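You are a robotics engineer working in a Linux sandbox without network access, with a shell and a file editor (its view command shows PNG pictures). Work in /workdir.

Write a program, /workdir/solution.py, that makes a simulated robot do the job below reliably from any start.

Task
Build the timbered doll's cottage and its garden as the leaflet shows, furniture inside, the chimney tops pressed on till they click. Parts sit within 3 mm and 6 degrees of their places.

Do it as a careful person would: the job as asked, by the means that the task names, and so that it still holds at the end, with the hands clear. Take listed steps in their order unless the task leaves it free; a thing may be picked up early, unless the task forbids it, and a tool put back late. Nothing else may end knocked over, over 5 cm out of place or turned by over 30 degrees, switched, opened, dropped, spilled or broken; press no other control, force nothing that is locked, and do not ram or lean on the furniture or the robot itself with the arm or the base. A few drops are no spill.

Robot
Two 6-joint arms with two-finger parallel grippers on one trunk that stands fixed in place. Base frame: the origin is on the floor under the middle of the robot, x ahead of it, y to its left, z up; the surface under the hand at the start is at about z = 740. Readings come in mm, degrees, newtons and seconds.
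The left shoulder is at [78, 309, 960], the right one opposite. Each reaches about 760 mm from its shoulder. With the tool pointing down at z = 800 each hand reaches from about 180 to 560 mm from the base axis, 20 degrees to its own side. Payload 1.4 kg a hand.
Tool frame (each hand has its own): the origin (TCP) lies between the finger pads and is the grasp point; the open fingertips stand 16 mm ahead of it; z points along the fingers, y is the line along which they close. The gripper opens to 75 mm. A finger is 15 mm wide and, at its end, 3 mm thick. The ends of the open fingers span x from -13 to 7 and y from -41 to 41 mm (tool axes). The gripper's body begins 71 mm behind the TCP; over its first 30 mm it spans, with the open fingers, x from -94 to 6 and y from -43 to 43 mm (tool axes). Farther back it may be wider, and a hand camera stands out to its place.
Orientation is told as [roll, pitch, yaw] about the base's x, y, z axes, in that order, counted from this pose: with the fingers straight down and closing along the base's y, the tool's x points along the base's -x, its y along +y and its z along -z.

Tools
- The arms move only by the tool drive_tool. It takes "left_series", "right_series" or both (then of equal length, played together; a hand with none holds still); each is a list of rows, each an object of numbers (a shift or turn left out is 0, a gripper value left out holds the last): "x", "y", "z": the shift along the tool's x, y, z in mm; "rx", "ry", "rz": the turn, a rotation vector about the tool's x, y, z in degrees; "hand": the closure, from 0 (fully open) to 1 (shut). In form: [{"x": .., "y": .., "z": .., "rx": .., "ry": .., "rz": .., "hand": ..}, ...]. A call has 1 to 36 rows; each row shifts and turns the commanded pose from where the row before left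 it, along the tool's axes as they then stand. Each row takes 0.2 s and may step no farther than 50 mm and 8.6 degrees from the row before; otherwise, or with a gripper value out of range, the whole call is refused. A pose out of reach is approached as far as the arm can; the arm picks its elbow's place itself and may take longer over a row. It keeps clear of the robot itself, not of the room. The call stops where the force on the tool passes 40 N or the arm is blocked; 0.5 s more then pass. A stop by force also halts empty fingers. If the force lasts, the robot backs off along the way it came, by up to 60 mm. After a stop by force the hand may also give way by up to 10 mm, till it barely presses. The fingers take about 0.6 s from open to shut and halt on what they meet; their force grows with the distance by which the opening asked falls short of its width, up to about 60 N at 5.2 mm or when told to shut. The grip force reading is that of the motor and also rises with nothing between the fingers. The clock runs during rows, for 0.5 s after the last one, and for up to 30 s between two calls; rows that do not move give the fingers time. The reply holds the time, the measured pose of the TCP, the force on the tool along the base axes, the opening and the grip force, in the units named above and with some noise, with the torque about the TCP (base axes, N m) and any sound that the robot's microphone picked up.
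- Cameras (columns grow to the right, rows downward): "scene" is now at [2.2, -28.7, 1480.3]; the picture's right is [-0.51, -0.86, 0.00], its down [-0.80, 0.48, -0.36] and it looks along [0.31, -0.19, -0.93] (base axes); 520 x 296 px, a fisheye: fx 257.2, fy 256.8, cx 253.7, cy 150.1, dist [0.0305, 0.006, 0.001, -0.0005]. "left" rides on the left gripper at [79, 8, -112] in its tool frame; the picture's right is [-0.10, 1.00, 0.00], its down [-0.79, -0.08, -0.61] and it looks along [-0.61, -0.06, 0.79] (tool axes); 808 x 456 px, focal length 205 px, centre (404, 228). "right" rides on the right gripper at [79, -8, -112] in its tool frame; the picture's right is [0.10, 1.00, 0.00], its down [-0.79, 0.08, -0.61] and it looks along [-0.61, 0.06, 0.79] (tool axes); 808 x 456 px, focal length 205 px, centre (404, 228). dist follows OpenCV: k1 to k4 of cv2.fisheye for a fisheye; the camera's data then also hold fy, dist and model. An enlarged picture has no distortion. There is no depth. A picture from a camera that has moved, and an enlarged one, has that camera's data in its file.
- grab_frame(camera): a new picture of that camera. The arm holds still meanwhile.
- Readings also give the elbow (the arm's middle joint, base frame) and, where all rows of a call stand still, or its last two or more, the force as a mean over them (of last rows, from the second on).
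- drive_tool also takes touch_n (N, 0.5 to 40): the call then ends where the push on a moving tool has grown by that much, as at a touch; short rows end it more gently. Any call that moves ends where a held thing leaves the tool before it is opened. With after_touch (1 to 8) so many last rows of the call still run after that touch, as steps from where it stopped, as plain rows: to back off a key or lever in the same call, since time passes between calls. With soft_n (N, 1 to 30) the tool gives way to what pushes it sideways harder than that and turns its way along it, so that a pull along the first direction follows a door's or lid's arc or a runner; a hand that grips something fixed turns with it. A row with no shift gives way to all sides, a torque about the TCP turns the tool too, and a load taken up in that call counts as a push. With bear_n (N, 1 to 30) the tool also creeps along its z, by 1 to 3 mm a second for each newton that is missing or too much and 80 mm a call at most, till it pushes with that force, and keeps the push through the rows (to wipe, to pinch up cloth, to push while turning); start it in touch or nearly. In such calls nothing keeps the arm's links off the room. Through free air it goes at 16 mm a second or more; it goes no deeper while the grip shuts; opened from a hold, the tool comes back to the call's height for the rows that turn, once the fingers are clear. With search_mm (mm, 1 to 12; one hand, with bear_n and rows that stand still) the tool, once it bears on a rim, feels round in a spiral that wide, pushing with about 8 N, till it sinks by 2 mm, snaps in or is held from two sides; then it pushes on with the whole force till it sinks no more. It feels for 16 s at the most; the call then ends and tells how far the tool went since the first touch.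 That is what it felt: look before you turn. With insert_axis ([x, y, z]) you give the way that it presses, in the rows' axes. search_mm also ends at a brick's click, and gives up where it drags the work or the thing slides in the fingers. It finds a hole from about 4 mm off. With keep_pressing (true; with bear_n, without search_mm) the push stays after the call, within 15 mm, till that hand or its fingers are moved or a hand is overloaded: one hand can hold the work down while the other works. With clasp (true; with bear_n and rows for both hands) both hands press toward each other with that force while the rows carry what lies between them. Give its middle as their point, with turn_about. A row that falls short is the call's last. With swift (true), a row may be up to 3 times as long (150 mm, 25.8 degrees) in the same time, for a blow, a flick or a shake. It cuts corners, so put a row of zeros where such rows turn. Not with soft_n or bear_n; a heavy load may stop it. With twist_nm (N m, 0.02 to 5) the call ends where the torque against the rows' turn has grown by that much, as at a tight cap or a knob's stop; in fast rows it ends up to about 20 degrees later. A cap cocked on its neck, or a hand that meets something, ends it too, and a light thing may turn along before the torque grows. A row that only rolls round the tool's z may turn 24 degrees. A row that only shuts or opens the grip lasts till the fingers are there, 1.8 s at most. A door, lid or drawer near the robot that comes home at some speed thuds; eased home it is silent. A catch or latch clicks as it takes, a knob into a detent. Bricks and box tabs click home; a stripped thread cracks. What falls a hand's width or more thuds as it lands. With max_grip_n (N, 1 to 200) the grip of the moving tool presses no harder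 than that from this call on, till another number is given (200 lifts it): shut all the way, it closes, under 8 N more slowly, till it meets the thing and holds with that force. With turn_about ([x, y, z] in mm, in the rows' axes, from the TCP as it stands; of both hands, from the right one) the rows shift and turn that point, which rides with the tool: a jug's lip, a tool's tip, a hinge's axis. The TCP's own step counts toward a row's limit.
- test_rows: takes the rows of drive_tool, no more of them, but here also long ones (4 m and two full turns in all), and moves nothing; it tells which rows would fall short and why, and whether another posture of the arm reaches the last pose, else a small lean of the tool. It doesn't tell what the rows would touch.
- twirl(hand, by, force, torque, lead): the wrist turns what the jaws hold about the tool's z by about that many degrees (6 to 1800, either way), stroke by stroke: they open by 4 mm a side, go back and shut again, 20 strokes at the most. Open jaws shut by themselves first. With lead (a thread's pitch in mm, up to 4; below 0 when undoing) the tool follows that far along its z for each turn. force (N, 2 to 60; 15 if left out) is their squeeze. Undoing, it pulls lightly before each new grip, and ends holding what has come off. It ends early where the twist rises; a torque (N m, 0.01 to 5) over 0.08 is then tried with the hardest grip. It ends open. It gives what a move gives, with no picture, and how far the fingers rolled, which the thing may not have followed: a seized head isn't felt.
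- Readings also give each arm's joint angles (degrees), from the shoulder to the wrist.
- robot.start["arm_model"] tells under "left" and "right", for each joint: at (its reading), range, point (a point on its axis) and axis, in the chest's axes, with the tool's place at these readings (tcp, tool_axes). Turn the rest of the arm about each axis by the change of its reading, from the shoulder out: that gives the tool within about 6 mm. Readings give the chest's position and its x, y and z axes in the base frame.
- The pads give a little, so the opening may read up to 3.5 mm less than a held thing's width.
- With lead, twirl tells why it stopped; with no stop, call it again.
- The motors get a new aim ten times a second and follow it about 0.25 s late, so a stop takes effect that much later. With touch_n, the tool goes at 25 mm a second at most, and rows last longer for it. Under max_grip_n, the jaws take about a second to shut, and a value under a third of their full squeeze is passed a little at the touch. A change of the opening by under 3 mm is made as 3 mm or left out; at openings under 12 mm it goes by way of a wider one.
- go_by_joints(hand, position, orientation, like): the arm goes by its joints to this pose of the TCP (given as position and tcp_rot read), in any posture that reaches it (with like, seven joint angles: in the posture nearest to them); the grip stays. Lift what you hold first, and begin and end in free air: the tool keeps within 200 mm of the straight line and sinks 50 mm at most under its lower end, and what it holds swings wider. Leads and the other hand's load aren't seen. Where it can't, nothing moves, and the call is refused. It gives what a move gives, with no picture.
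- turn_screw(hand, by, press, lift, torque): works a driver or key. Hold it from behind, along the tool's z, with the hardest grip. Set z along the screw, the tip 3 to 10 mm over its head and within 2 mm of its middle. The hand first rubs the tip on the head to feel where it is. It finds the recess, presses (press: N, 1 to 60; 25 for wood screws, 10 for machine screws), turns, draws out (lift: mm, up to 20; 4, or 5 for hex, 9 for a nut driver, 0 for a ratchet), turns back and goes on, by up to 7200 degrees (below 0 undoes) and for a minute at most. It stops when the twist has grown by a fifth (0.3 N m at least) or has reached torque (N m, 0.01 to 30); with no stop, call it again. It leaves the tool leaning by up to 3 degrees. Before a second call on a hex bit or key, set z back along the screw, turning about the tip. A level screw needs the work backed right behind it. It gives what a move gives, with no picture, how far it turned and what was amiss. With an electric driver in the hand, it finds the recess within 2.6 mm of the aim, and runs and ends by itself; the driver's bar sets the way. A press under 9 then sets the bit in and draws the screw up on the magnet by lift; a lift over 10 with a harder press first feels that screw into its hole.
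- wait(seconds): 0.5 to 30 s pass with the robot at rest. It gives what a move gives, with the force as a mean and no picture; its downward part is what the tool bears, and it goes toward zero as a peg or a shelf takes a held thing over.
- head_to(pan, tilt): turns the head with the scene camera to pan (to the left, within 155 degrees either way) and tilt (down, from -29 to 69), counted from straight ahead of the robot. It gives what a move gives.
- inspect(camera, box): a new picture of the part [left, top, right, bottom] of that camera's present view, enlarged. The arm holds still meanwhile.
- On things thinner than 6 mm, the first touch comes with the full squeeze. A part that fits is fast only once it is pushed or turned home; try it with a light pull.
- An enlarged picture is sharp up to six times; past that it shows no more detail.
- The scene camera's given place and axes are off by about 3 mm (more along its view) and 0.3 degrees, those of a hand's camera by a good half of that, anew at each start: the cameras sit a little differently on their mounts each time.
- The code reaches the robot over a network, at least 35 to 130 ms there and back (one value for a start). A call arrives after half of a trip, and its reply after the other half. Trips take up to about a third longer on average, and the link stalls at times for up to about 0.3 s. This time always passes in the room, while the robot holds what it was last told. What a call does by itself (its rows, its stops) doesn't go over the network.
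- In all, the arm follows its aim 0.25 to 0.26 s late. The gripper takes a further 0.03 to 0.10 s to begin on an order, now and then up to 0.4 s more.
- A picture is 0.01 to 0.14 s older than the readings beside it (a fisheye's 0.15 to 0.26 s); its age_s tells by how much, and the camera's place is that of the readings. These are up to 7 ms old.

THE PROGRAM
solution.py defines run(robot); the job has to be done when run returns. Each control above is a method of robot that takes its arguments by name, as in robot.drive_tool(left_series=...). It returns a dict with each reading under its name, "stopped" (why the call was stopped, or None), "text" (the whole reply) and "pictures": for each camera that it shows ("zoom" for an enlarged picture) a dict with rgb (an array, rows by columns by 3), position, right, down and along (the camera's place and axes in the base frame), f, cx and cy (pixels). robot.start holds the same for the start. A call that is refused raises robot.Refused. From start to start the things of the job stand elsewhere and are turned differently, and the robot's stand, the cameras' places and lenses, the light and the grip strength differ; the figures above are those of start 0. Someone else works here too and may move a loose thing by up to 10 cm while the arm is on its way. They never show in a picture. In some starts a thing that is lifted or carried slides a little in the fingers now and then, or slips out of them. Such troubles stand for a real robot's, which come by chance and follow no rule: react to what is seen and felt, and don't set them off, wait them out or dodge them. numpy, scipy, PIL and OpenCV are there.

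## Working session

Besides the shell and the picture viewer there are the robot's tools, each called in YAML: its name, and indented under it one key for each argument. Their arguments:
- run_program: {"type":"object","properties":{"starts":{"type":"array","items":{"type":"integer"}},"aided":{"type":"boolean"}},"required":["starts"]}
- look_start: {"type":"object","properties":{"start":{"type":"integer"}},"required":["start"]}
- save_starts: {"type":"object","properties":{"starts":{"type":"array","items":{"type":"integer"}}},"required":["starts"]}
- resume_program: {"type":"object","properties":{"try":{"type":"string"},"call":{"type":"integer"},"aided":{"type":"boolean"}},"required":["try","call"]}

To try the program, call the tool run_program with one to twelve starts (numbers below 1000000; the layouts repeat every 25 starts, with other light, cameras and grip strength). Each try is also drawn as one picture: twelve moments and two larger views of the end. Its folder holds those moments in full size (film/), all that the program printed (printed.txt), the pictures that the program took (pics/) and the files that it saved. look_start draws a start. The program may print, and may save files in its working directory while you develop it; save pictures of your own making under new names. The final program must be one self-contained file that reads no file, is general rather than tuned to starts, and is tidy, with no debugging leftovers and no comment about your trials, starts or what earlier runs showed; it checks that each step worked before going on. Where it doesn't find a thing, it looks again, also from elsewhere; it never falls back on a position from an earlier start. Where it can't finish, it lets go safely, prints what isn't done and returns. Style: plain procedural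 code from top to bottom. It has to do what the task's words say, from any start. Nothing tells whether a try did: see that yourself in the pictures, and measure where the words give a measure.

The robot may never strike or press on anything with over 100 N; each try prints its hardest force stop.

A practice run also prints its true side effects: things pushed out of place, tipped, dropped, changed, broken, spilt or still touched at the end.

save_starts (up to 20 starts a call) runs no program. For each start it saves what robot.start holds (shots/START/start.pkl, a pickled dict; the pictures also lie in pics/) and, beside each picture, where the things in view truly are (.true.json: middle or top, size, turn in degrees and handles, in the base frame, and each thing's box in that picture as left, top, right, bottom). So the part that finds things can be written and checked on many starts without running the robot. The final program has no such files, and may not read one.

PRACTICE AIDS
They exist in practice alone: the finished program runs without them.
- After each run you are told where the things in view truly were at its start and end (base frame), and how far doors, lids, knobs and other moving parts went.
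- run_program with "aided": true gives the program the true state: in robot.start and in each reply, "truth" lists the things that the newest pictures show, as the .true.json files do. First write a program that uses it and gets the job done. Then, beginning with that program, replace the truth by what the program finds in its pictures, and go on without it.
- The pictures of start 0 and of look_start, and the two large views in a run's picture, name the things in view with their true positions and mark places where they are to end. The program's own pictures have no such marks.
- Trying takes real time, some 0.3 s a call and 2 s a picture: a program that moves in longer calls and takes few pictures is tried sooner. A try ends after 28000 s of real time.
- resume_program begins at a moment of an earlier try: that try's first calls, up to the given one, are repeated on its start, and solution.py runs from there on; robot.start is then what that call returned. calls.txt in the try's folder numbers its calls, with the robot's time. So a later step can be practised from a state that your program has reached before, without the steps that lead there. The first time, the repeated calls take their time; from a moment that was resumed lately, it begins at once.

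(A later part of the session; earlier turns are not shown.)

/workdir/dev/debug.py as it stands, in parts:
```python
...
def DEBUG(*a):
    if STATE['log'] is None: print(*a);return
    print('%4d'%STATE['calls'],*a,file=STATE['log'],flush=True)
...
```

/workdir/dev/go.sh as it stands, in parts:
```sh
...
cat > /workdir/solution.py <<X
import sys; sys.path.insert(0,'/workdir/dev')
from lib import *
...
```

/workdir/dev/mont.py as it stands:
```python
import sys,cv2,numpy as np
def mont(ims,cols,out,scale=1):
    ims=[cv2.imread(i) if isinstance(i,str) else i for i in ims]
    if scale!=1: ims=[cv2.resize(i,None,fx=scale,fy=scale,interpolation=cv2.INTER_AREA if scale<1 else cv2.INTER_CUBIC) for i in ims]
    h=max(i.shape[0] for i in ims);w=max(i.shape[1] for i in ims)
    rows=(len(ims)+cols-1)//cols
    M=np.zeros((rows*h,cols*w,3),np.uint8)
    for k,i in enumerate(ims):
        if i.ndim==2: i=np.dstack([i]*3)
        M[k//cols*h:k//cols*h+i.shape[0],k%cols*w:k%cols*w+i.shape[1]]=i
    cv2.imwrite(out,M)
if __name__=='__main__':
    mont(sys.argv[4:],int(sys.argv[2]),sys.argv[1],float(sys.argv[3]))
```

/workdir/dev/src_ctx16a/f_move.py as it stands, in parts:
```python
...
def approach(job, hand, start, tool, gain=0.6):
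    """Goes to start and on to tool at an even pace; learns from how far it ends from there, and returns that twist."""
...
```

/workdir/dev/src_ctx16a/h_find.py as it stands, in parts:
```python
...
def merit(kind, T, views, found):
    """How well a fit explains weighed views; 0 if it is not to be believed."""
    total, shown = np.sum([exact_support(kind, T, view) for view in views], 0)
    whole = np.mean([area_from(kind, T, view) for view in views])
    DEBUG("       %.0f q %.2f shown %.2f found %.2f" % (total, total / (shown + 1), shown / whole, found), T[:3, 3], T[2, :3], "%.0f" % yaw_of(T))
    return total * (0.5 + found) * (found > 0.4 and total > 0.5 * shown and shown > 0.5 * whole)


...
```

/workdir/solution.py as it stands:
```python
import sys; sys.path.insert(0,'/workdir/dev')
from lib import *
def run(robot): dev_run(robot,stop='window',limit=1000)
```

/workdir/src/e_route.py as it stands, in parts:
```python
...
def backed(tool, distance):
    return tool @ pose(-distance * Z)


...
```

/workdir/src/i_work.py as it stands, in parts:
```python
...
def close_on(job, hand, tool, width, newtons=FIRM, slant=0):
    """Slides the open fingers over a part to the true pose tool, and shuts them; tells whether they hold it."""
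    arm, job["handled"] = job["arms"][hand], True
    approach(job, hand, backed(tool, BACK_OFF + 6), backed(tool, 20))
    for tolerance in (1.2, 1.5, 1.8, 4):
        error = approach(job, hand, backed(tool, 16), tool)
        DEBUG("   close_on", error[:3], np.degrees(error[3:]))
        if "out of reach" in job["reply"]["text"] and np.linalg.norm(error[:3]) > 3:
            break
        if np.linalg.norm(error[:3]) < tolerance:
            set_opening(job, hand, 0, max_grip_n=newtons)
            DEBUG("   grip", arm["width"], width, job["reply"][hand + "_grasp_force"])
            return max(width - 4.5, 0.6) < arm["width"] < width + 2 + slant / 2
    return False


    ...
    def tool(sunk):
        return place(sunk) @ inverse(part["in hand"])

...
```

```bash
cd /workdir; cp -r src dev/src_ctx17a; cat > dev/e1.py <<'E'
import sys
sys.path.insert(0,'/workdir/dev');from ed import *
sub('h_find','''    return total * (0.5 + found) * (found > 0.4 and total > 0.5 * shown and shown > 0.5 * whole)''',
'''    believed = found > 0.4 and total > 0.5 * shown or found > 0.7 and total > -0.3 * shown
    return max(total, 0.3 * shown) * (0.5 + found) * (believed and shown > 0.5 * whole)''')
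sub('i_work','''    approach(job, hand, backed(tool, BACK_OFF + 6), backed(tool, 20))
    for tolerance''','''    for short in (24, 20, 20, 20):
        error = approach(job, hand, backed(tool, BACK_OFF + 6), backed(tool, short))[:3]
        DEBUG("   rehearsed", error @ tool[:3, :3])
        if abs(error @ tool[:3, 1]) < 1.5 and np.linalg.norm(error) < 3:
            break
    for tolerance''')
sub('i_work','''        if "out of reach" in job["reply"]["text"] and np.linalg.norm(error[:3]) > 3:
            break''','''        if np.linalg.norm(error[:3]) > (3 if "out of reach" in job["reply"]["text"] else 12):
            break''')
E
python3 dev/e1.py; cat src/y_run.py; cat dev/build.py; cat dev/go.sh
```

```text
# ---------------------------------------------------------------------------
# The job
# ---------------------------------------------------------------------------

def new_job(robot):
    job = {"robot": robot, "arms": {hand: make_arm(robot.start, hand) for hand in HANDS}, "parts": [], "clicks": 0,
           "dice": np.random.default_rng(0), "kit": pose((520, 0, 749)), "base": np.eye(4), "board": np.eye(4), "handled": True}
    holders = list(HOLDERS)
    for name, goal, depth in STEPS:
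        holder = next((holder for holder in holders if holder[0] == name), None)
        job["parts"].append({"kind": name, "goal": goal, "depth": depth, "hand": None, "done": False,
                             "seen at": np.zeros(3), "examined": True, "doubted": False, "clicked": False, "tried": [], "rounds": 0,
                             "T": flat_pose(*holders.pop(holders.index(holder))[1:3]) if holder else None})
    for arm, side in zip(job["arms"].values(), (1, -1)):
        arm["kit"] = inverse(job["kit"])
        arm["park"] = solve_joints(arm, pose((200, 420 * side, 980), turn(Z, 30 * side) @ DOWN))[0]
    return job


def get_bearings(job):
    """Finds the kit and learns the arms' errors; tells whether the kit was found."""
    for hand, arm in job["arms"].items():
        drive(job, hand, eased(arm, arm["q"], arm["park"], 70))
    if not any(find_kit(job, pan) for pan in (0, -15, 15)):
        return False
    for hand in HANDS:
        calibrate_mount(job, hand)
        attempt(job, calibrate_arm, hand)
        attempt(job, park, hand)
    DEBUG_save(job, "calibrated")
    return True


def recover(job):
    """After a mishap: notes what has slipped from the fingers and frees the hands."""
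    for hand, arm in job["arms"].items():
        if arm["held"] and not holds(job, arm["held"]):
            note_free(job, arm["held"], None)
        if room_around(job, hand) < 8:
            get_clear(job, hand)


def attempt(job, step, *arguments):
    """Does a step and returns its result; after a mishap it frees the hands and returns None."""
    try:
        return step(job, *arguments)
    except (Mishap, job["robot"].Refused, ValueError) as mishap:
        DEBUG_trace(mishap)
        print(f"{step.__name__}: {mishap}")
    if step is not recover:
        attempt(job, recover)
    return None


def advance(job, part):
    """Does the next thing for a part; returns False if there is nothing that can be done."""
    if not part["hand"] and job["handled"]:
        attempt(job, follow_kit)
    if not part["hand"] and part["T"] is None:
        return survey(job, [part], part["seen at"])
    if not part["hand"] and not part["examined"]:
        examine(job, part)
        part["done"] = is_home(job, part)
    elif needs_pressing(job, part):
        press_home(job, part)
    else:
        leg = next_leg(job, part)
        DEBUG_leg(job, part, leg)
        if leg is None:
            return False
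        {"take": take, "table": set_down, "hand": hand_over, "goal": fit_in}[leg["to"]](job, part, leg)
    return True


def put_away(job, part):
    """Puts a held part down wherever there is room for it; if need be, just as it hangs from the fingers."""
    kind, arm, ground = KINDS[part["kind"]], job["arms"][part["hand"]], ground_of(job)
    grounds, hanging = widened(ground), pose(R=DOWN) @ part["in hand"]
    hanging = shifted(hanging, (3 - apply(hanging, kind["skin"])[:, 2].min(initial=-16)) * Z)
    for rests, slants in ((rests_of(kind), SQUARE), (rests_of(kind), PUTTING_SLANTS), ([hanging], SQUARE)):
        legs = [some_of(stances(arm, held_grip(part), variants(kind, place), 40, grounds, slants), 0)
                for place in resting_places(job, kind, ground, rests)]
        for leg in sorted(legs, key=lambda leg: leg["cost"]):
            if np.isfinite(leg["cost"]) and arm_fits(job, part, part["hand"], leg["tool"]):
                DEBUG(part["kind"], "table (put away)")
                return set_down(job, part, leg, blindly=True)


def free_hand(job, part):
    for _ in range(4):
        if part["hand"]:
            attempt(job, put_away, part)


def build_in(job, part):
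    """Works at a part till it is in its place. Where it is stuck, it puts the part down and looks anew."""
    dead_ends = failures = legs = 0
    for _ in range(30):
        went_on = attempt(job, advance, part)
        dead_ends += went_on is False
        failures = 0 if went_on else failures + 1
        legs = legs + 1 if part["hand"] else 0
        if part is not next_part(job) or dead_ends > 3:
            break
        if part["hand"] and (went_on is False or failures > 1 or legs > 5):
            attempt(job, put_away, part)
        elif went_on is False:
            part["examined"] = False
            if dead_ends > 1 and part["T"] is not None and apply(part["T"], KINDS[part["kind"]]["skin"])[:, 2].min() < LAWN_Z + 2:
                attempt(job, nudge, part)
    free_hand(job, part)


def next_part(job):
    """The first part that is still to do. One that has long been stuck lets the others of its stage go first."""
    return min((part for part in job["parts"] if not part["done"]), default=None,
               key=lambda part: (STAGES.get(part["kind"], 0), part["rounds"] // 2))


def build(job):
    attempt(job, survey, missing_parts(job), (0, 500))
    DEBUG_save(job, "surveyed")
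    while (part := next_part(job) or attempt(job, review_stack)) and part["rounds"] < 4:
        build_in(job, part)
        part["rounds"] += 1
        DEBUG_save(job, part["kind"])
        if part["hand"]:
            break
    for part in job["parts"]:
        free_hand(job, part)
    for hand in HANDS * 2:
        attempt(job, park, hand)


def run(robot):
    job = new_job(robot)
    if attempt(job, get_bearings):
        build(job)
    left = [part["kind"] for part in job["parts"] if not part["done"]]
    print("Not done: " + ", ".join(left) if left else "The cottage and its garden are built.")
import glob,re,ast
text=''.join(open(f).read().rstrip('\n')+'\n'+('' if i else '') for i,f in enumerate(sorted(glob.glob('/workdir/src/[a-y]_*.py'))))
lines=[l for l in text.split('\n') if not re.match(r'\s*DEBUG\w*\(',l)]
text='\n'.join(lines)
text=re.sub(r'\n+(# -{70,}\n# [A-Z])',r'\n\n\n\1',text)
assert 'DEBUG' not in text
ast.parse(text)
open('/workdir/solution.py','w').write(text)
print(len(text.split('\n')),'lines')
#!/bin/bash
# go.sh "python kwargs for dev_run"
cat > /workdir/solution.py <<X
import sys; sys.path.insert(0,'/workdir/dev')
from lib import *
def run(robot): dev_run(robot,$1)
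X
```

```bash
cd /workdir; python3 dev/names.py; dev/go.sh "resume=[('062_start157',155)],stop='fireplace',limit=700"
```

```text
unused set()
```

resume_program:
  try: "runs/062_start157"
  call: 155

```text
start 157: the program ran to its end; ended at 390 s after 45 calls; force stops 0; side effects: none; picture: runs/063_start157/film.png
truly, at the start (base frame, mm): long wall panel middle [628.0, 152.0, 778.0], turned -90.0 degrees; red door panel middle [576.0, 240.0, 778.0], turned -90.0 degrees; side wall panel middle [524.0, 120.0, 778.0], turned -90.0 degrees; window panel middle [524.0, 240.0, 778.0], turned -90.0 degrees; side wall panel middle [576.0, 120.0, 778.0], turned -90.0 degrees; window panel middle [472.0, 102.0, 778.0], turned -90.0 degrees; brick fireplace middle [363.0, 16.0, 772.0], turned 166.0 degrees; stair flight middle [524.0, 298.0, 773.0], turned 66.0 degrees; loft floor middle [392.0, 155.0, 763.0], turned -90.0 degrees; gable panel middle [468.0, -295.0, 774.0], turned -90.0 degrees; gable panel middle [520.0, -295.0, 774.0], turned -90.0 degrees; attic cot middle [506.0, -456.0, 757.0], turned -65.0 degrees; slate roof middle [621.0, -393.0, 783.0], turned -87.0 degrees; chimney stack middle [407.0, -440.0, 764.0], turned 31.0 degrees; picket fence middle [438.0, -25.0, 763.0], turned -90.0 degrees; picket fence middle [438.0, -135.0, 763.0], turned -90.0 degrees
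truly, at the end (base frame, mm): long wall panel middle [628.0, 152.0, 778.0], turned -90.0 degrees; red door panel middle [576.0, 240.0, 778.0], turned -90.0 degrees; side wall panel middle [524.0, 120.0, 778.0], turned -90.0 degrees; window panel middle [524.0, 240.0, 778.0], turned -90.0 degrees; side wall panel middle [576.0, 120.0, 778.0], turned -90.0 degrees; window panel middle [472.0, 102.0, 778.0], turned -90.0 degrees; brick fireplace middle [594.0, -121.0, 786.0], turned 90.0 degrees; stair flight middle [609.0, -51.0, 787.0], turned -90.0 degrees; loft floor middle [392.0, 155.0, 763.0], turned -90.0 degrees; gable panel middle [468.0, -295.0, 774.0], turned -90.0 degrees; gable panel middle [520.0, -295.0, 774.0], turned -90.0 degrees; slate roof middle [621.0, -393.0, 783.0], turned -87.0 degrees; chimney stack middle [407.0, -440.0, 764.0], turned 31.0 degrees; picket fence middle [438.0, -25.0, 763.0], turned -90.0 degrees; picket fence middle [438.0, -135.0, 763.0], turned -90.0 degrees; tiny apple tree middle [355.0, -193.0, 760.0], turned 1.0 degrees
```

```bash
cd /workdir; grep -E "rehearsed|close_on|last look|take" runs/063_start157/log.txt | cut -c1-150
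```

```text
 164 fireplace take right w16.0 tilt 30 lean 0 skew 0 total 1.0 at [-231.   96.   -0.] then goal tilt 30 lean 0 cost 0.3 sunk 4
 170    last look 0.66 [ 0.32  0.19 -0.24] [-0.16 -0.02 -0.51]
 171    rehearsed [-7.21 -3.77 -0.65]
 172    rehearsed [-2.45 -2.12 -0.86]
 173    rehearsed [-0.76 -1.62 -0.68]
 174    rehearsed [ 1.37 -0.31  0.63]
 175    close_on [0.42 1.07 0.74] [-0.04 -0.03 -0.21]
 176    close_on [ 0.7  -0.02 -0.17] [ 0.05 -0.01 -0.07]
```

```bash
cd /workdir; python3 dev/build.py; cp solution.py dev/built_ctx17a.py; python3 -c "import ast;ast.parse(open('solution.py').read())"; head -40 solution.py
```

```text
2881 lines
import cv2
import numpy as np
from scipy.spatial import ConvexHull
from scipy.spatial.transform import Rotation


# ---------------------------------------------------------------------------
# Poses: 4 x 4 matrices, millimetres; angles in degrees unless named otherwise
# ---------------------------------------------------------------------------

DOWN = np.diag([-1.0, 1.0, -1.0])
X, Y, Z = np.eye(3)


def unit(v):
    v = np.asarray(v, float)
    return v / (np.linalg.norm(v, axis=-1, keepdims=True) + 1e-12)


def rodrigues(radians):
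    return cv2.Rodrigues(np.array(radians, float))[0]


def turn(axis, degrees):
    return rodrigues(unit(axis) * np.radians(degrees))


def rotvec(R):
    return Rotation.from_matrix(R).as_rotvec()


def pose(p=(0, 0, 0), R=None):
    T = np.eye(4)
    T[:3, 3] = p
    if R is not None:
        T[:3, :3] = R
    return T


def flat_pose(x, y, z=0.0, yaw=0.0):
```

run_program:
  starts: [200,201,202,203,204,205,206,207,208,209,210,211]

```text
start 200: the program ran to its end; ended at 5375 s after 2490 calls; force stops 0; side effects: none; picture: runs/064_start200/film.png
truly, at the start (base frame, mm): long wall panel middle [628.0, 152.0, 778.0], turned -90.0 degrees; red door panel middle [576.0, 240.0, 778.0], turned -90.0 degrees; side wall panel middle [524.0, 120.0, 778.0], turned -90.0 degrees; window panel middle [524.0, 240.0, 778.0], turned -90.0 degrees; side wall panel middle [576.0, 120.0, 778.0], turned -90.0 degrees; window panel middle [472.0, 102.0, 778.0], turned -90.0 degrees; brick fireplace middle [514.0, 304.0, 772.0], turned -99.0 degrees; stair flight middle [404.0, 327.0, 764.0], turned 161.0 degrees; loft floor middle [392.0, 155.0, 763.0], turned -90.0 degrees; gable panel middle [468.0, -295.0, 774.0], turned -90.0 degrees; gable panel middle [520.0, -295.0, 774.0], turned -90.0 degrees; attic cot middle [332.0, -411.0, 755.0], turned -20.0 degrees; slate roof middle [600.0, -330.0, 788.0], turned -90.0 degrees; chimney stack middle [390.0, -439.0, 764.0], turned 139.0 degrees; picket fence middle [438.0, -25.0, 763.0], turned -90.0 degrees; picket fence middle [438.0, -135.0, 763.0], turned -90.0 degrees
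truly, at the end (base frame, mm): long wall panel middle [634.0, -80.0, 792.0], turned -90.0 degrees; red door panel middle [554.0, -80.0, 792.0], turned -89.0 degrees; side wall panel middle [594.0, -150.0, 792.0], turned -180.0 degrees; window panel middle [554.0, -124.0, 792.0], turned -90.0 degrees; side wall panel middle [593.0, -10.0, 792.0], turned 0.0 degrees; window panel middle [554.0, -35.0, 792.0], turned -90.0 degrees; brick fireplace middle [594.0, -120.0, 786.0], turned 90.0 degrees; stair flight middle [609.0, -52.0, 787.0], turned -90.0 degrees; loft floor middle [392.0, 155.0, 763.0], turned -90.0 degrees; gable panel middle [468.0, -295.0, 774.0], turned -90.0 degrees; gable panel middle [520.0, -295.0, 774.0], turned -90.0 degrees; attic cot middle [330.0, -411.0, 754.0], turned -18.0 degrees; slate roof middle [600.0, -330.0, 788.0], turned -90.0 degrees; chimney stack middle [390.0, -439.0, 764.0], turned 139.0 degrees; picket fence middle [438.0, -25.0, 763.0], turned -90.0 degrees; picket fence middle [438.0, -135.0, 763.0], turned -90.0 degrees
Not done: long wall, loft, cot, gable, gable, roof, chimney, pot, pot, barrel, tree, fence, fence

start 201: the program ran to its end; ended at 2591 s after 1312 calls; force stops 0; side effects: none; picture: runs/064_start201/film.png
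truly, at the start (base frame, mm): long wall panel middle [578.0, 302.0, 778.0], turned -90.0 degrees; red door panel middle [526.0, 390.0, 778.0], turned -90.0 degrees; side wall panel middle [474.0, 270.0, 778.0], turned -90.0 degrees; window panel middle [474.0, 390.0, 778.0], turned -90.0 degrees; side wall panel middle [526.0, 270.0, 778.0], turned -90.0 degrees; window panel middle [422.0, 252.0, 778.0], turned -90.0 degrees; brick fireplace middle [540.0, 441.0, 772.0], turned 38.0 degrees; stair flight middle [419.0, 437.0, 773.0], turned 165.0 degrees; loft floor middle [342.0, 305.0, 763.0], turned -90.0 degrees; gable panel middle [418.0, -145.0, 774.0], turned -90.0 degrees; gable panel middle [470.0, -145.0, 774.0], turned -90.0 degrees; attic cot middle [292.0, -301.0, 757.0], turned 88.0 degrees; slate roof middle [538.0, -316.0, 783.0], turned -147.0 degrees; chimney stack middle [371.0, -84.0, 764.0], turned -34.0 degrees; picket fence middle [388.0, 125.0, 763.0], turned -90.0 degrees; picket fence middle [388.0, 15.0, 763.0], turned -90.0 degrees
truly, at the end (base frame, mm): red door panel middle [505.0, 70.0, 792.0], turned 89.0 degrees; side wall panel middle [544.0, 0.0, 792.0], turned 0.0 degrees; window panel middle [504.0, 26.0, 792.0], turned 90.0 degrees; window panel middle [505.0, 115.0, 792.0], turned -90.0 degrees; loft floor middle [544.0, 70.0, 835.0], turned -90.0 degrees; gable panel middle [544.0, 0.0, 851.0], turned 180.0 degrees; slate roof middle [544.0, 71.0, 860.0], turned -90.0 degrees; chimney stack middle [545.0, 23.0, 906.0], turned 92.0 degrees; picket fence middle [445.0, 123.0, 777.0], turned -90.0 degrees; picket fence middle [444.0, 19.0, 777.0], turned -90.0 degrees; tiny apple tree middle [517.0, 177.0, 798.0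], turned -85.0 degrees; rain butt middle [508.0, -32.0, 775.0], turned 172.0 degrees; chimney top middle [545.0, 13.0, 922.0], turned 160.0 degrees; chimney top middle [544.0, 33.0, 922.0], turned -141.0 degrees
advance: the right arm was stopped: stopped in row 7 (right hand): the held thing left the tool; the commanded pose is now the measured one
advance: the left arm was stopped: stopped in row 8 (left hand): the held thing left the tool; the commanded pose is now the measured one
The cottage and its garden are built.

start 202: the program ran to its end; ended at 2927 s after 1474 calls; force stops 0; side effects: none; picture: runs/064_start202/film.png
truly, at the start (base frame, mm): long wall panel middle [628.0, 152.0, 778.0], turned -90.0 degrees; red door panel middle [576.0, 240.0, 778.0], turned -90.0 degrees; side wall panel middle [524.0, 120.0, 778.0], turned -90.0 degrees; window panel middle [524.0, 240.0, 778.0], turned -90.0 degrees; side wall panel middle [576.0, 120.0, 778.0], turned -90.0 degrees; window panel middle [472.0, 102.0, 778.0], turned -90.0 degrees; brick fireplace middle [654.0, 246.0, 772.0], turned -174.0 degrees; stair flight middle [471.0, 243.0, 773.0], turned -121.0 degrees; loft floor middle [392.0, 155.0, 763.0], turned -90.0 degrees; gable panel middle [468.0, -295.0, 774.0], turned -90.0 degrees; gable panel middle [520.0, -295.0, 774.0], turned -90.0 degrees; attic cot middle [374.0, -236.0, 757.0], turned 163.0 degrees; slate roof middle [439.0, -442.0, 783.0], turned -10.0 degrees; chimney stack middle [349.0, -282.0, 764.0], turned -93.0 degrees; picket fence middle [438.0, -25.0, 763.0], turned -90.0 degrees; picket fence middle [438.0, -135.0, 763.0], turned -90.0 degrees
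truly, at the end (base frame, mm): red door panel middle [555.0, -80.0, 792.0], turned -90.0 degrees; side wall panel middle [595.0, -150.0, 792.0], turned -180.0 degrees; window panel middle [555.0, -126.0, 792.0], turned -90.0 degrees; window panel middle [555.0, -35.0, 792.0], turned -90.0 degrees; loft floor middle [595.0, -81.0, 835.0], turned -90.0 degrees; gable panel middle [595.0, -150.0, 851.0], turned -180.0 degrees; slate roof middle [595.0, -79.0, 860.0], turned -90.0 degrees; chimney stack middle [596.0, -127.0, 906.0], turned 91.0 degrees; picket fence middle [495.0, -28.0, 777.0], turned 90.0 degrees; picket fence middle [495.0, -133.0, 777.0], turned -90.0 degrees; tiny apple tree middle [567.0, 26.0, 798.0], turned 19.0 degrees; rain butt middle [559.0, -182.0, 775.0], turned -144.0 degrees; chimney top middle [595.0, -117.0, 922.0], turned -115.0 degrees; chimney top middle [596.0, -137.0, 922.0], turned -163.0 degrees
The cottage and its garden are built.

start 203: the program ran to its end; ended at 2427 s after 1204 calls; force stops 0; side effects: none; picture: runs/064_start203/film.png
truly, at the start (base frame, mm): long wall panel middle [528.0, 302.0, 778.0], turned -90.0 degrees; red door panel middle [476.0, 390.0, 778.0], turned -90.0 degrees; side wall panel middle [424.0, 270.0, 778.0], turned -90.0 degrees; window panel middle [424.0, 390.0, 778.0], turned -90.0 degrees; side wall panel middle [476.0, 270.0, 778.0], turned -90.0 degrees; window panel middle [372.0, 252.0, 778.0], turned -90.0 degrees; brick fireplace middle [513.0, 457.0, 772.0], turned 107.0 degrees; stair flight middle [254.0, 83.0, 773.0], turned 125.0 degrees; loft floor middle [292.0, 305.0, 763.0], turned -90.0 degrees; gable panel middle [368.0, -145.0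, 774.0], turned -90.0 degrees; gable panel middle [420.0, -145.0, 774.0], turned -90.0 degrees; attic cot middle [343.0, -62.0, 757.0], turned 98.0 degrees; slate roof middle [495.0, -299.0, 788.0], turned 53.0 degrees; chimney stack middle [314.0, -148.0, 764.0], turned 72.0 degrees; picket fence middle [338.0, 125.0, 763.0], turned -90.0 degrees; picket fence middle [338.0, 15.0, 763.0], turned -90.0 degrees
truly, at the end (base frame, mm): red door panel middle [454.0, 70.0, 792.0], turned 90.0 degrees; side wall panel middle [495.0, 0.0, 792.0], turned 0.0 degrees; window panel middle [455.0, 25.0, 792.0], turned 90.0 degrees; window panel middle [454.0, 115.0, 792.0], turned 89.0 degrees; loft floor middle [494.0, 70.0, 835.0], turned -90.0 degrees; gable panel middle [495.0, 0.0, 851.0], turned 180.0 degrees; slate roof middle [495.0, 71.0, 860.0], turned -90.0 degrees; chimney stack middle [495.0, 23.0, 906.0], turned 93.0 degrees; picket fence middle [394.0, 122.0, 777.0], turned -90.0 degrees; picket fence middle [395.0, 19.0, 777.0], turned -90.0 degrees; tiny apple tree middle [467.0, 176.0, 798.0], turned 17.0 degrees; rain butt middle [458.0, -33.0, 775.0], turned -43.0 degrees; chimney top middle [495.0, 13.0, 922.0], turned -169.0 degrees; chimney top middle [494.0, 33.0, 922.0], turned -166.0 degrees
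The cottage and its garden are built.

start 204: the program ran to its end; ended at 2182 s after 1114 calls; force stops 0; side effects: none; picture: runs/064_start204/film.png
truly, at the start (base frame, mm): long wall panel middle [528.0, 202.0, 778.0], turned -90.0 degrees; red door panel middle [476.0, 290.0, 778.0], turned -90.0 degrees; side wall panel middle [424.0, 170.0, 778.0], turned -90.0 degrees; window panel middle [424.0, 290.0, 778.0], turned -90.0 degrees; side wall panel middle [476.0, 170.0, 778.0], turned -90.0 degrees; window panel middle [372.0, 152.0, 778.0], turned -90.0 degrees; brick fireplace middle [446.0, 373.0, 763.0], turned 97.0 degrees; stair flight middle [507.0, 377.0, 770.0], turned 52.0 degrees; loft floor middle [304.0, 330.0, 763.0], turned 166.0 degrees; gable panel middle [368.0, -245.0, 774.0], turned -90.0 degrees; gable panel middle [420.0, -245.0, 774.0], turned -90.0 degrees; attic cot middle [395.0, -328.0, 757.0], turned 77.0 degrees; slate roof middle [516.0, -365.0, 788.0], turned 2.0 degrees; chimney stack middle [242.0, -123.0, 764.0], turned 49.0 degrees; picket fence middle [338.0, 25.0, 763.0], turned -90.0 degrees; picket fence middle [338.0, -85.0, 763.0], turned -90.0 degrees
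truly, at the end (base frame, mm): red door panel middle [454.0, -30.0, 792.0], turned -90.0 degrees; side wall panel middle [495.0, -100.0, 792.0], turned 180.0 degrees; window panel middle [454.0, -75.0, 792.0], turned -90.0 degrees; window panel middle [454.0, 15.0, 792.0], turned -90.0 degrees; loft floor middle [494.0, -29.0, 835.0], turned -90.0 degrees; gable panel middle [494.0, -99.0, 851.0], turned 180.0 degrees; slate roof middle [494.0, -30.0, 860.0], turned -90.0 degrees; chimney stack middle [494.0, -78.0, 906.0], turned -90.0 degrees; picket fence middle [394.0, 22.0, 777.0], turned -90.0 degrees; picket fence middle [394.0, -82.0, 777.0], turned -90.0 degrees; tiny apple tree middle [466.0, 76.0, 798.0], turned -76.0 degrees; rain butt middle [459.0, -132.0, 775.0], turned -106.0 degrees; chimney top middle [494.0, -68.0, 922.0], turned 138.0 degrees; chimney top middle [494.0, -88.0, 922.0], turned 136.0 degrees
The cottage and its garden are built.

start 205: the program ran to its end; ended at 2441 s after 1237 calls; force stops 0; side effects: none; picture: runs/064_start205/film.png
truly, at the start (base frame, mm): long wall panel middle [478.0, 152.0, 778.0], turned -90.0 degrees; red door panel middle [426.0, 240.0, 778.0], turned -90.0 degrees; side wall panel middle [374.0, 120.0, 778.0], turned -90.0 degrees; window panel middle [374.0, 240.0, 778.0], turned -90.0 degrees; side wall panel middle [426.0, 120.0, 778.0], turned -90.0 degrees; window panel middle [322.0, 102.0, 778.0], turned -90.0 degrees; brick fireplace middle [425.0, 192.0, 772.0], turned -99.0 degrees; stair flight middle [463.0, 276.0, 773.0], turned -37.0 degrees; loft floor middle [233.0, 110.0, 763.0], turned 76.0 degrees; gable panel middle [318.0, -295.0, 774.0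], turned -90.0 degrees; gable panel middle [370.0, -295.0, 774.0], turned -90.0 degrees; attic cot middle [387.0, -447.0, 757.0], turned 106.0 degrees; slate roof middle [450.0, -330.0, 788.0], turned -90.0 degrees; chimney stack middle [271.0, -416.0, 764.0], turned -54.0 degrees; picket fence middle [288.0, -25.0, 763.0], turned -90.0 degrees; picket fence middle [288.0, -135.0, 763.0], turned -90.0 degrees
truly, at the end (base frame, mm): red door panel middle [404.0, -80.0, 792.0], turned -90.0 degrees; side wall panel middle [444.0, -150.0, 792.0], turned 180.0 degrees; window panel middle [404.0, -125.0, 792.0], turned -90.0 degrees; side wall panel middle [444.0, -10.0, 792.0], turned 0.0 degrees; window panel middle [404.0, -35.0, 792.0], turned -90.0 degrees; loft floor middle [444.0, -80.0, 835.0], turned -90.0 degrees; gable panel middle [444.0, -150.0, 851.0], turned -180.0 degrees; slate roof middle [444.0, -79.0, 860.0], turned -90.0 degrees; chimney stack middle [444.0, -127.0, 906.0], turned -89.0 degrees; picket fence middle [344.0, -28.0, 777.0], turned -90.0 degrees; picket fence middle [344.0, -133.0, 777.0], turned -90.0 degrees; tiny apple tree middle [416.0, 26.0, 798.0], turned 0.0 degrees; rain butt middle [408.0, -182.0, 775.0], turned -88.0 degrees; chimney top middle [444.0, -137.0, 922.0], turned 12.0 degrees; chimney top middle [444.0, -117.0, 922.0], turned 123.0 degrees; brown project board middle [350.0, -80.0, 751.0], turned -90.0 degrees
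advance: the left arm fell short of its aim
The cottage and its garden are built.

start 206: the program ran to its end; ended at 2699 s after 1404 calls; force stops 0; side effects: none; picture: runs/064_start206/film.png
truly, at the start (base frame, mm): long wall panel middle [528.0, 252.0, 778.0], turned -90.0 degrees; red door panel middle [476.0, 340.0, 778.0], turned -90.0 degrees; side wall panel middle [424.0, 220.0, 778.0], turned -90.0 degrees; window panel middle [424.0, 340.0, 778.0], turned -90.0 degrees; side wall panel middle [476.0, 220.0, 778.0], turned -90.0 degrees; window panel middle [372.0, 202.0, 778.0], turned -90.0 degrees; brick fireplace middle [365.0, 408.0, 772.0], turned 26.0 degrees; stair flight middle [532.0, 360.0, 773.0], turned -116.0 degrees; loft floor middle [292.0, 255.0, 763.0], turned -90.0 degrees; gable panel middle [368.0, -195.0, 774.0], turned -90.0 degrees; gable panel middle [420.0, -195.0, 774.0], turned -90.0 degrees; attic cot middle [236.0, -290.0, 756.0], turned 125.0 degrees; slate roof middle [538.0, -296.0, 788.0], turned 0.0 degrees; chimney stack middle [392.0, -357.0, 764.0], turned 107.0 degrees; picket fence middle [338.0, 75.0, 763.0], turned -90.0 degrees; picket fence middle [338.0, -35.0, 763.0], turned -90.0 degrees
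truly, at the end (base frame, mm): red door panel middle [454.0, 20.0, 792.0], turned 90.0 degrees; side wall panel middle [495.0, -50.0, 792.0], turned 0.0 degrees; window panel middle [455.0, -25.0, 792.0], turned 90.0 degrees; window panel middle [454.0, 65.0, 792.0], turned -90.0 degrees; loft floor middle [494.0, 20.0, 835.0], turned -90.0 degrees; gable panel middle [495.0, -50.0, 851.0], turned -180.0 degrees; slate roof middle [495.0, 20.0, 860.0], turned -90.0 degrees; chimney stack middle [495.0, -27.0, 906.0], turned 90.0 degrees; picket fence middle [395.0, 72.0, 777.0], turned -90.0 degrees; picket fence middle [394.0, -33.0, 777.0], turned -90.0 degrees; tiny apple tree middle [466.0, 126.0, 798.0], turned 35.0 degrees; rain butt middle [459.0, -82.0, 775.0], turned 134.0 degrees; chimney top middle [495.0, -37.0, 922.0], turned -104.0 degrees; chimney top middle [495.0, -17.0, 922.0], turned 149.0 degrees
advance: the left arm fell short of its aim
advance: the right arm fell short of its aim
advance: the pot does not go in
The cottage and its garden are built.

start 207: the program ran to its end; ended at 2800 s after 1427 calls; force stops 0; side effects: none; picture: runs/064_start207/film.png
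truly, at the start (base frame, mm): long wall panel middle [628.0, 152.0, 778.0], turned -90.0 degrees; red door panel middle [576.0, 240.0, 778.0], turned -90.0 degrees; side wall panel middle [524.0, 120.0, 778.0], turned -90.0 degrees; window panel middle [524.0, 240.0, 778.0], turned -90.0 degrees; side wall panel middle [576.0, 120.0, 778.0], turned -90.0 degrees; window panel middle [472.0, 102.0, 778.0], turned -90.0 degrees; brick fireplace middle [363.0, 16.0, 772.0], turned 166.0 degrees; stair flight middle [524.0, 298.0, 773.0], turned 66.0 degrees; loft floor middle [392.0, 155.0, 763.0], turned -90.0 degrees; gable panel middle [468.0, -295.0, 774.0], turned -90.0 degrees; gable panel middle [520.0, -295.0, 774.0], turned -90.0 degrees; attic cot middle [506.0, -456.0, 757.0], turned -65.0 degrees; slate roof middle [621.0, -393.0, 783.0], turned -87.0 degrees; chimney stack middle [407.0, -440.0, 764.0], turned 31.0 degrees; picket fence middle [438.0, -25.0, 763.0], turned -90.0 degrees; picket fence middle [438.0, -135.0, 763.0], turned -90.0 degrees
truly, at the end (base frame, mm): red door panel middle [554.0, -80.0, 792.0], turned -90.0 degrees; side wall panel middle [595.0, -150.0, 792.0], turned -180.0 degrees; window panel middle [554.0, -125.0, 792.0], turned -89.0 degrees; window panel middle [555.0, -35.0, 792.0], turned -90.0 degrees; loft floor middle [594.0, -80.0, 835.0], turned -90.0 degrees; gable panel middle [595.0, -150.0, 851.0], turned -180.0 degrees; slate roof middle [595.0, -79.0, 860.0], turned -90.0 degrees; chimney stack middle [594.0, -127.0, 906.0], turned 92.0 degrees; picket fence middle [495.0, -28.0, 777.0], turned -90.0 degrees; picket fence middle [495.0, -132.0, 777.0], turned -90.0 degrees; tiny apple tree middle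 [566.0, 26.0, 798.0], turned 17.0 degrees; rain butt middle [559.0, -182.0, 775.0], turned -29.0 degrees; chimney top middle [595.0, -137.0, 922.0], turned -12.0 degrees; chimney top middle [594.0, -117.0, 922.0], turned -154.0 degrees
advance: the long wall cannot be made out in the hand
advance: the long wall cannot be made out in the hand
advance: the pot cannot be made out in the hand
The cottage and its garden are built.

start 208: the program ran to its end; ended at 2575 s after 1260 calls; force stops 0; side effects: none; picture: runs/064_start208/film.png
truly, at the start (base frame, mm): long wall panel middle [478.0, 152.0, 778.0], turned -90.0 degrees; red door panel middle [426.0, 240.0, 778.0], turned -90.0 degrees; side wall panel middle [374.0, 120.0, 778.0], turned -90.0 degrees; window panel middle [374.0, 240.0, 778.0], turned -90.0 degrees; side wall panel middle [426.0, 120.0, 778.0], turned -90.0 degrees; window panel middle [322.0, 102.0, 778.0], turned -90.0 degrees; brick fireplace middle [339.0, 179.0, 772.0], turned -87.0 degrees; stair flight middle [309.0, 296.0, 773.0], turned -117.0 degrees; loft floor middle [242.0, 155.0, 763.0], turned -90.0 degrees; gable panel middle [318.0, -295.0, 774.0], turned -90.0 degrees; gable panel middle [370.0, -295.0, 774.0], turned -90.0 degrees; attic cot middle [211.0, -342.0, 757.0], turned 64.0 degrees; slate roof middle [428.0, -428.0, 783.0], turned 179.0 degrees; chimney stack middle [214.0, -498.0, 755.0], turned 102.0 degrees; picket fence middle [288.0, -25.0, 763.0], turned -90.0 degrees; picket fence middle [288.0, -135.0, 763.0], turned -90.0 degrees
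truly, at the end (base frame, mm): red door panel middle [404.0, -80.0, 792.0], turned -90.0 degrees; side wall panel middle [445.0, -150.0, 792.0], turned 180.0 degrees; window panel middle [404.0, -125.0, 792.0], turned -90.0 degrees; side wall panel middle [444.0, -10.0, 792.0], turned 0.0 degrees; window panel middle [404.0, -35.0, 792.0], turned -90.0 degrees; loft floor middle [444.0, -80.0, 835.0], turned -90.0 degrees; gable panel middle [445.0, -150.0, 851.0], turned -180.0 degrees; slate roof middle [444.0, -79.0, 860.0], turned -90.0 degrees; chimney stack middle [445.0, -127.0, 906.0], turned -91.0 degrees; picket fence middle [344.0, -28.0, 777.0], turned -90.0 degrees; picket fence middle [344.0, -132.0, 777.0], turned -90.0 degrees; tiny apple tree middle [416.0, 26.0, 798.0], turned -19.0 degrees; rain butt middle [408.0, -182.0, 775.0], turned -87.0 degrees; chimney top middle [445.0, -117.0, 922.0], turned 92.0 degrees; chimney top middle [445.0, -137.0, 922.0], turned -102.0 degrees; brown project board middle [350.0, -80.0, 751.0], turned -90.0 degrees
The cottage and its garden are built.

start 209: the program ran to its end; ended at 2712 s after 1401 calls; force stops 0; side effects: none; picture: runs/064_start209/film.png
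truly, at the start (base frame, mm): long wall panel middle [578.0, 202.0, 778.0], turned -90.0 degrees; red door panel middle [526.0, 290.0, 778.0], turned -90.0 degrees; side wall panel middle [474.0, 170.0, 778.0], turned -90.0 degrees; window panel middle [474.0, 290.0, 778.0], turned -90.0 degrees; side wall panel middle [526.0, 170.0, 778.0], turned -90.0 degrees; window panel middle [422.0, 152.0, 778.0], turned -90.0 degrees; brick fireplace middle [642.0, 209.0, 748.0], turned -27.0 degrees; stair flight middle [610.0, 312.0, 773.0], turned -31.0 degrees; loft floor middle [342.0, 205.0, 763.0], turned -90.0 degrees; gable panel middle [418.0, -245.0, 774.0], turned -90.0 degrees; gable panel middle [470.0, -245.0, 774.0], turned -90.0 degrees; attic cot middle [390.0, -398.0, 757.0], turned -32.0 degrees; slate roof middle [587.0, -357.0, 783.0], turned -100.0 degrees; chimney stack middle [302.0, -283.0, 764.0], turned -4.0 degrees; picket fence middle [388.0, 25.0, 763.0], turned -90.0 degrees; picket fence middle [388.0, -85.0, 763.0], turned -90.0 degrees
truly, at the end (base frame, mm): red door panel middle [504.0, -30.0, 792.0], turned 89.0 degrees; side wall panel middle [545.0, -99.0, 792.0], turned 0.0 degrees; window panel middle [505.0, -75.0, 792.0], turned 90.0 degrees; window panel middle [505.0, 15.0, 792.0], turned -90.0 degrees; loft floor middle [544.0, -30.0, 835.0], turned -90.0 degrees; gable panel middle [545.0, -100.0, 851.0], turned -180.0 degrees; slate roof middle [545.0, -28.0, 860.0], turned -90.0 degrees; chimney stack middle [545.0, -76.0, 906.0], turned -90.0 degrees; picket fence middle [444.0, 23.0, 777.0], turned -90.0 degrees; picket fence middle [444.0, -82.0, 777.0], turned -90.0 degrees; tiny apple tree middle [517.0,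 76.0, 798.0], turned -1.0 degrees; rain butt middle [508.0, -132.0, 775.0], turned 115.0 degrees; chimney top middle [545.0, -66.0, 922.0], turned -178.0 degrees; chimney top middle [545.0, -86.0, 922.0], turned -147.0 degrees
The cottage and its garden are built.

start 210: the program ran to its end; ended at 2485 s after 1217 calls; force stops 0; side effects: none; picture: runs/064_start210/film.png
truly, at the start (base frame, mm): long wall panel middle [578.0, 152.0, 778.0], turned -90.0 degrees; red door panel middle [526.0, 240.0, 778.0], turned -90.0 degrees; side wall panel middle [474.0, 120.0, 778.0], turned -90.0 degrees; window panel middle [474.0, 240.0, 778.0], turned -90.0 degrees; side wall panel middle [526.0, 120.0, 778.0], turned -90.0 degrees; window panel middle [422.0, 102.0, 778.0], turned -90.0 degrees; brick fireplace middle [429.0, 270.0, 772.0], turned -77.0 degrees; stair flight middle [565.0, 301.0, 773.0], turned -166.0 degrees; loft floor middle [342.0, 155.0, 763.0], turned -90.0 degrees; gable panel middle [418.0, -295.0, 774.0], turned -90.0 degrees; gable panel middle [470.0, -295.0, 774.0], turned -90.0 degrees; attic cot middle [307.0, -370.0, 757.0], turned -152.0 degrees; slate roof middle [550.0, -330.0, 788.0], turned -90.0 degrees; chimney stack middle [321.0, -239.0, 764.0], turned 41.0 degrees; picket fence middle [388.0, -25.0, 763.0], turned -90.0 degrees; picket fence middle [388.0, -135.0, 763.0], turned -90.0 degrees
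truly, at the end (base frame, mm): red door panel middle [504.0, -79.0, 792.0], turned -90.0 degrees; side wall panel middle [545.0, -149.0, 792.0], turned -180.0 degrees; window panel middle [504.0, -125.0, 792.0], turned -90.0 degrees; window panel middle [505.0, -35.0, 792.0], turned -90.0 degrees; loft floor middle [545.0, -80.0, 835.0], turned -90.0 degrees; gable panel middle [545.0, -150.0, 851.0], turned 180.0 degrees; slate roof middle [545.0, -79.0, 860.0], turned -90.0 degrees; chimney stack middle [546.0, -127.0, 906.0], turned 91.0 degrees; picket fence middle [444.0, -28.0, 777.0], turned -90.0 degrees; picket fence middle [444.0, -132.0, 777.0], turned -90.0 degrees; tiny apple tree middle [517.0, 26.0, 798.0], turned -58.0 degrees; rain butt middle [509.0, -182.0, 775.0], turned 162.0 degrees; chimney top middle [546.0, -137.0, 922.0], turned -150.0 degrees; chimney top middle [545.0, -117.0, 922.0], turned 101.0 degrees
advance: the cot cannot be made out in the hand
The cottage and its garden are built.

start 211: the program ran to its end; ended at 2174 s after 1113 calls; force stops 0; side effects: none; picture: runs/064_start211/film.png
truly, at the start (base frame, mm): long wall panel middle [528.0, 152.0, 778.0], turned -90.0 degrees; red door panel middle [476.0, 240.0, 778.0], turned -90.0 degrees; side wall panel middle [424.0, 120.0, 778.0], turned -90.0 degrees; window panel middle [424.0, 240.0, 778.0], turned -90.0 degrees; side wall panel middle [476.0, 120.0, 778.0], turned -90.0 degrees; window panel middle [372.0, 102.0, 778.0], turned -90.0 degrees; brick fireplace middle [555.0, 293.0, 772.0], turned 23.0 degrees; stair flight middle [321.0, 329.0, 769.0], turned 112.0 degrees; loft floor middle [292.0, 155.0, 763.0], turned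 -90.0 degrees; gable panel middle [368.0, -295.0, 774.0], turned -90.0 degrees; gable panel middle [420.0, -295.0, 774.0], turned -90.0 degrees; attic cot middle [294.0, -481.0, 754.0], turned 68.0 degrees; slate roof middle [500.0, -330.0, 788.0], turned -90.0 degrees; chimney stack middle [326.0, -401.0, 764.0], turned -176.0 degrees; picket fence middle [338.0, -25.0, 763.0], turned -90.0 degrees; picket fence middle [338.0, -135.0, 763.0], turned -90.0 degrees
truly, at the end (base frame, mm): red door panel middle [454.0, -80.0, 792.0], turned -91.0 degrees; side wall panel middle [494.0, -150.0, 792.0], turned -180.0 degrees; window panel middle [454.0, -125.0, 792.0], turned -90.0 degrees; window panel middle [454.0, -35.0, 792.0], turned -90.0 degrees; loft floor middle [494.0, -80.0, 835.0], turned -90.0 degrees; gable panel middle [495.0, -150.0, 851.0], turned -180.0 degrees; slate roof middle [495.0, -78.0, 860.0], turned -90.0 degrees; chimney stack middle [495.0, -126.0, 906.0], turned 89.0 degrees; picket fence middle [394.0, -28.0, 777.0], turned -90.0 degrees; picket fence middle [394.0, -132.0, 777.0], turned -90.0 degrees; tiny apple tree middle [466.0, 28.0, 798.0], turned -22.0 degrees; rain butt middle [458.0, -182.0, 775.0], turned -173.0 degrees; chimney top middle [495.0, -136.0, 922.0], turned -80.0 degrees; chimney top middle [495.0, -116.0, 922.0], turned -125.0 degrees
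The cottage and its garden are built.
```

```bash
cd /workdir; cat runs/064_start200/printed.txt; ls runs/064_start200 ; ls runs/064_start200/pics | wc -l; cat dev/pics.py; awk '{print $1,$2,$4}' runs/064_start200/calls.txt | awk '{c=$3; if(c=="drive_tool")s="d"; else if(c=="inspect")s="i"; else if (c=="grab_frame") s="g"; else s="h"; if(NR%100==1) printf "\n%s %s ",$1,$2; printf "%s",s}' | head -12
```

```text
Not done: long wall, loft, cot, gable, gable, roof, chimney, pot, pot, barrel, tree, fence, fence
calls.txt
film
film.png
pics
printed.txt
solution.py
2914
from lib import *
run='/workdir/runs/'+sys.argv[1];pf=picture_files(run);ims=[]
for n in map(int,sys.argv[2].split(',')):
    im=bgr(cv2.imread(pf[n])[...,::-1],.7);s=float(sys.argv[3]) if len(sys.argv)>3 else .6
    im=cv2.resize(im,None,fx=s,fy=s,interpolation=cv2.INTER_AREA);cv2.putText(im,str(n),(3,14),0,.5,(0,0,255),1);ims.append(im)
mont(ims,int(sys.argv[4]) if len(sys.argv)>4 else 3,'/workdir/v/a.png',1)

1 2.2 ddhgiidgidgidgidgidgidgididgidgidgidgidgidgiddgiiiidgiiddgiiiiiiiiidgiiidgiiiiiddgiidgiiddgiiiidgiid
101 201.7 idgidgiddgiiddddddgidddddddidgidgidddgiiddddddddddgigiddddiidiiddddddiiddddddiidddiidiidddgiidddidgi
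201 411.6 dgiddgiiddddddgidddddddidgidgidddgiidddddddddgigidddiiddddddiiddiidiidddgiidddiddgiidddddddddddddddd
301 640.9 dddddddgigiddddddddddgigiddddddiidddddiidiidddddgiidddiidddiiddgiidddidgidgiiidgiddgiiddgiiddgiddgii
401 867.2 ddgiddgiddgiiiddgiiddgiiidgiiddgiiddgiiiiddgiddgiiiiidgiiidddgiiddgiiiiddgiddgiiidgiiddgiiiddgiiddgi
501 1094.9 ddgiiddgiddgiddgiiiddgiiddgiiidgiddgiiddgiiiiddgiddgiiiiidgiidddgiiddgiiiiddgiddgiiidgiddgiiiddgiidd
601 1330.0 giddgiiddgiddgiddgiiiddgiiddgiiidgiddgiiddgiiiiddgiddgiiiiidgiiiiidddgiiddgiiiddgiddgiiidgiiddgiiddg
701 1562.0 iddgiddgiiddgiddgiddgiiiddgiddgiiidgiddgiiddgiiiiddgiddgiiiiidgiidddgiiddgiiiddgiddgiiidgiddgiiiddgi
801 1808.9 ddgiddgiiddgiiiiddgiddgiiiddgiiddgiiidgiiddgiddgiiiiddgiddgiiiiidgiidddgiddgiiiddgiddgiiidgiiddgiiid
901 2032.5 dgiiddgiddgiiddgiddgiddgiiiddgiiddgiiiidgiddgiiddgiiiiiddgiddgiiiiidgiiiidddgiiddgiiiddgiddgiiidgiid
1001 2252.6 dgiiiddgiddgiddgiiddgiiiddgiddgiiiddgiiddgiiidgiddgiddgiiiiddgiddgiiiiidgiidddgiddgiiiiddgiddgiiidgi
```

View /workdir/runs/064_start200/film.png

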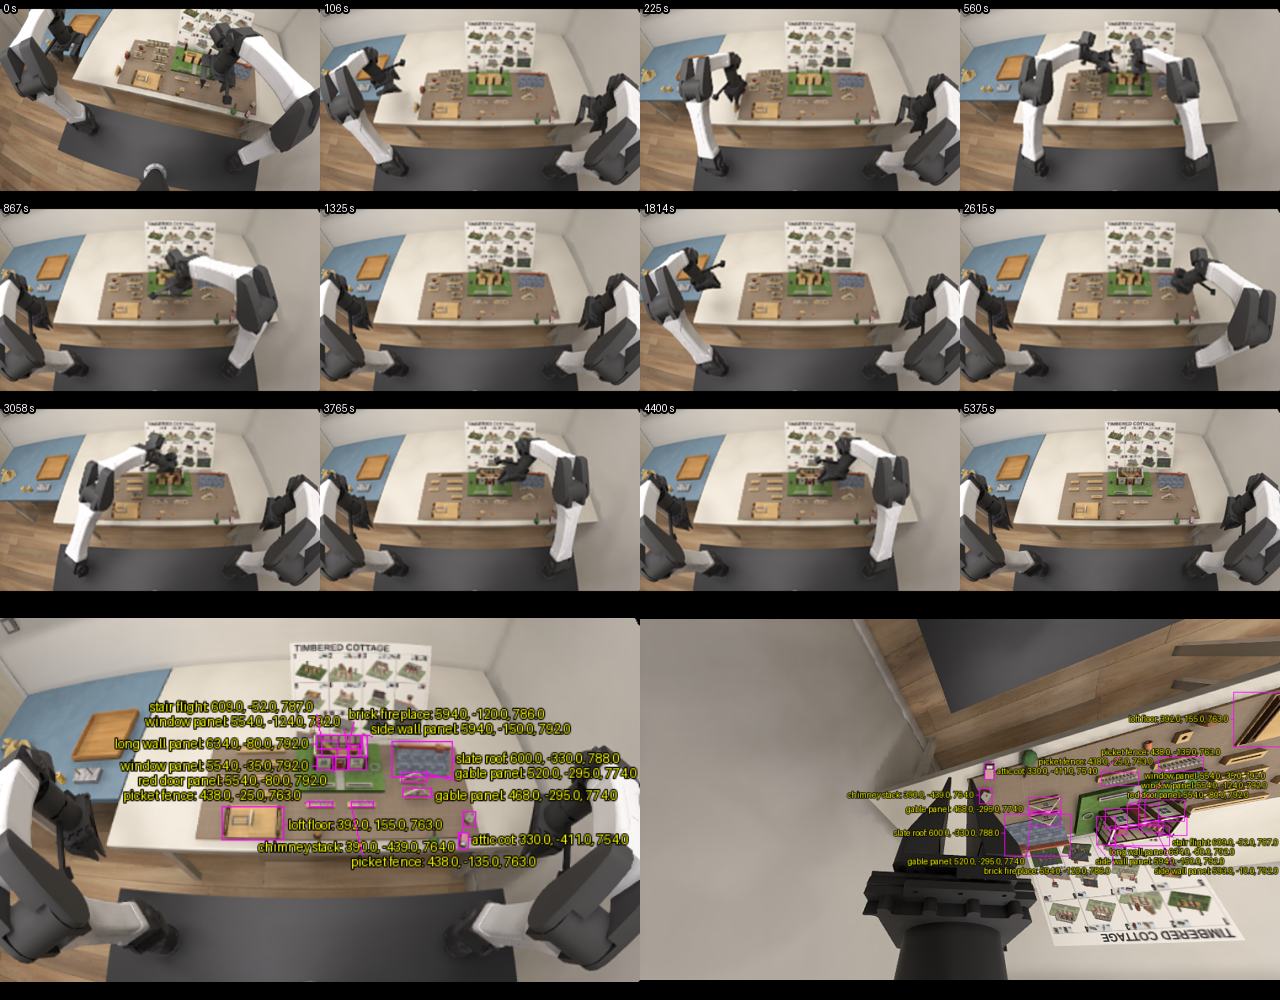

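```bash
cd /workdir; awk '$1>=286 && $1<=372 && $4!="drive_tool"{printf "%s:%s ",$1,substr($4,1,1)}' runs/064_start200/calls.txt; echo; ls runs/064_start200/pics | sed -n '330,420p' | grep png | tr '\n' ' '; grep -n "def picture_files" -A12 dev/lib.py
```

```text
308:g 309:i 310:g 311:i 322:g 323:i 324:g 325:i 332:i 333:i 339:i 340:i 342:i 343:i 349:g 350:i 351:i 355:i 356:i 360:i 361:i 364:g 365:i 366:i 370:i 372:g 
1157_zoom.png 115_right.png 1160_left.png 1161_zoom.png 1164_right.png 1165_zoom.png 1166_zoom.png 1167_zoom.png 1169_right.png 116_zoom.png 1170_zoom.png 1171_zoom.png 1175_left.png 1176_zoom.png 1177_zoom.png 1178_zoom.png 1179_zoom.png 117_zoom.png 1180_zoom.png 1181_zoom.png 1184_right.png 1185_zoom.png 1186_zoom.png 1189_left.png 118_zoom.png 1190_zoom.png 1193_right.png 1194_zoom.png 1195_zoom.png 1198_right.png 1199_zoom.png 119_zoom.png 1202_left.png 1203_zoom.png 1206_right.png 1207_zoom.png 1208_zoom.png 1209_zoom.png 1212_left.png 1213_zoom.png 1214_zoom.png 1217_right.png 1218_zoom.png 1219_zoom.png 121_right.png 1220_zoom.png 
```

```bash
cd /workdir; grep -n "picture_files" -r dev/*.py | head -3; python3 dev/pics.py 064_start200 332,333,339,340,342,343,350,351,355,356,360,361,365,366,373,377 .48 4
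```

```text
dev/bench.py:3:_pf=picture_files;_c={}
dev/bench.py:4:def picture_files(run):
dev/bench.py:7:import lib;lib.picture_files=picture_files
```

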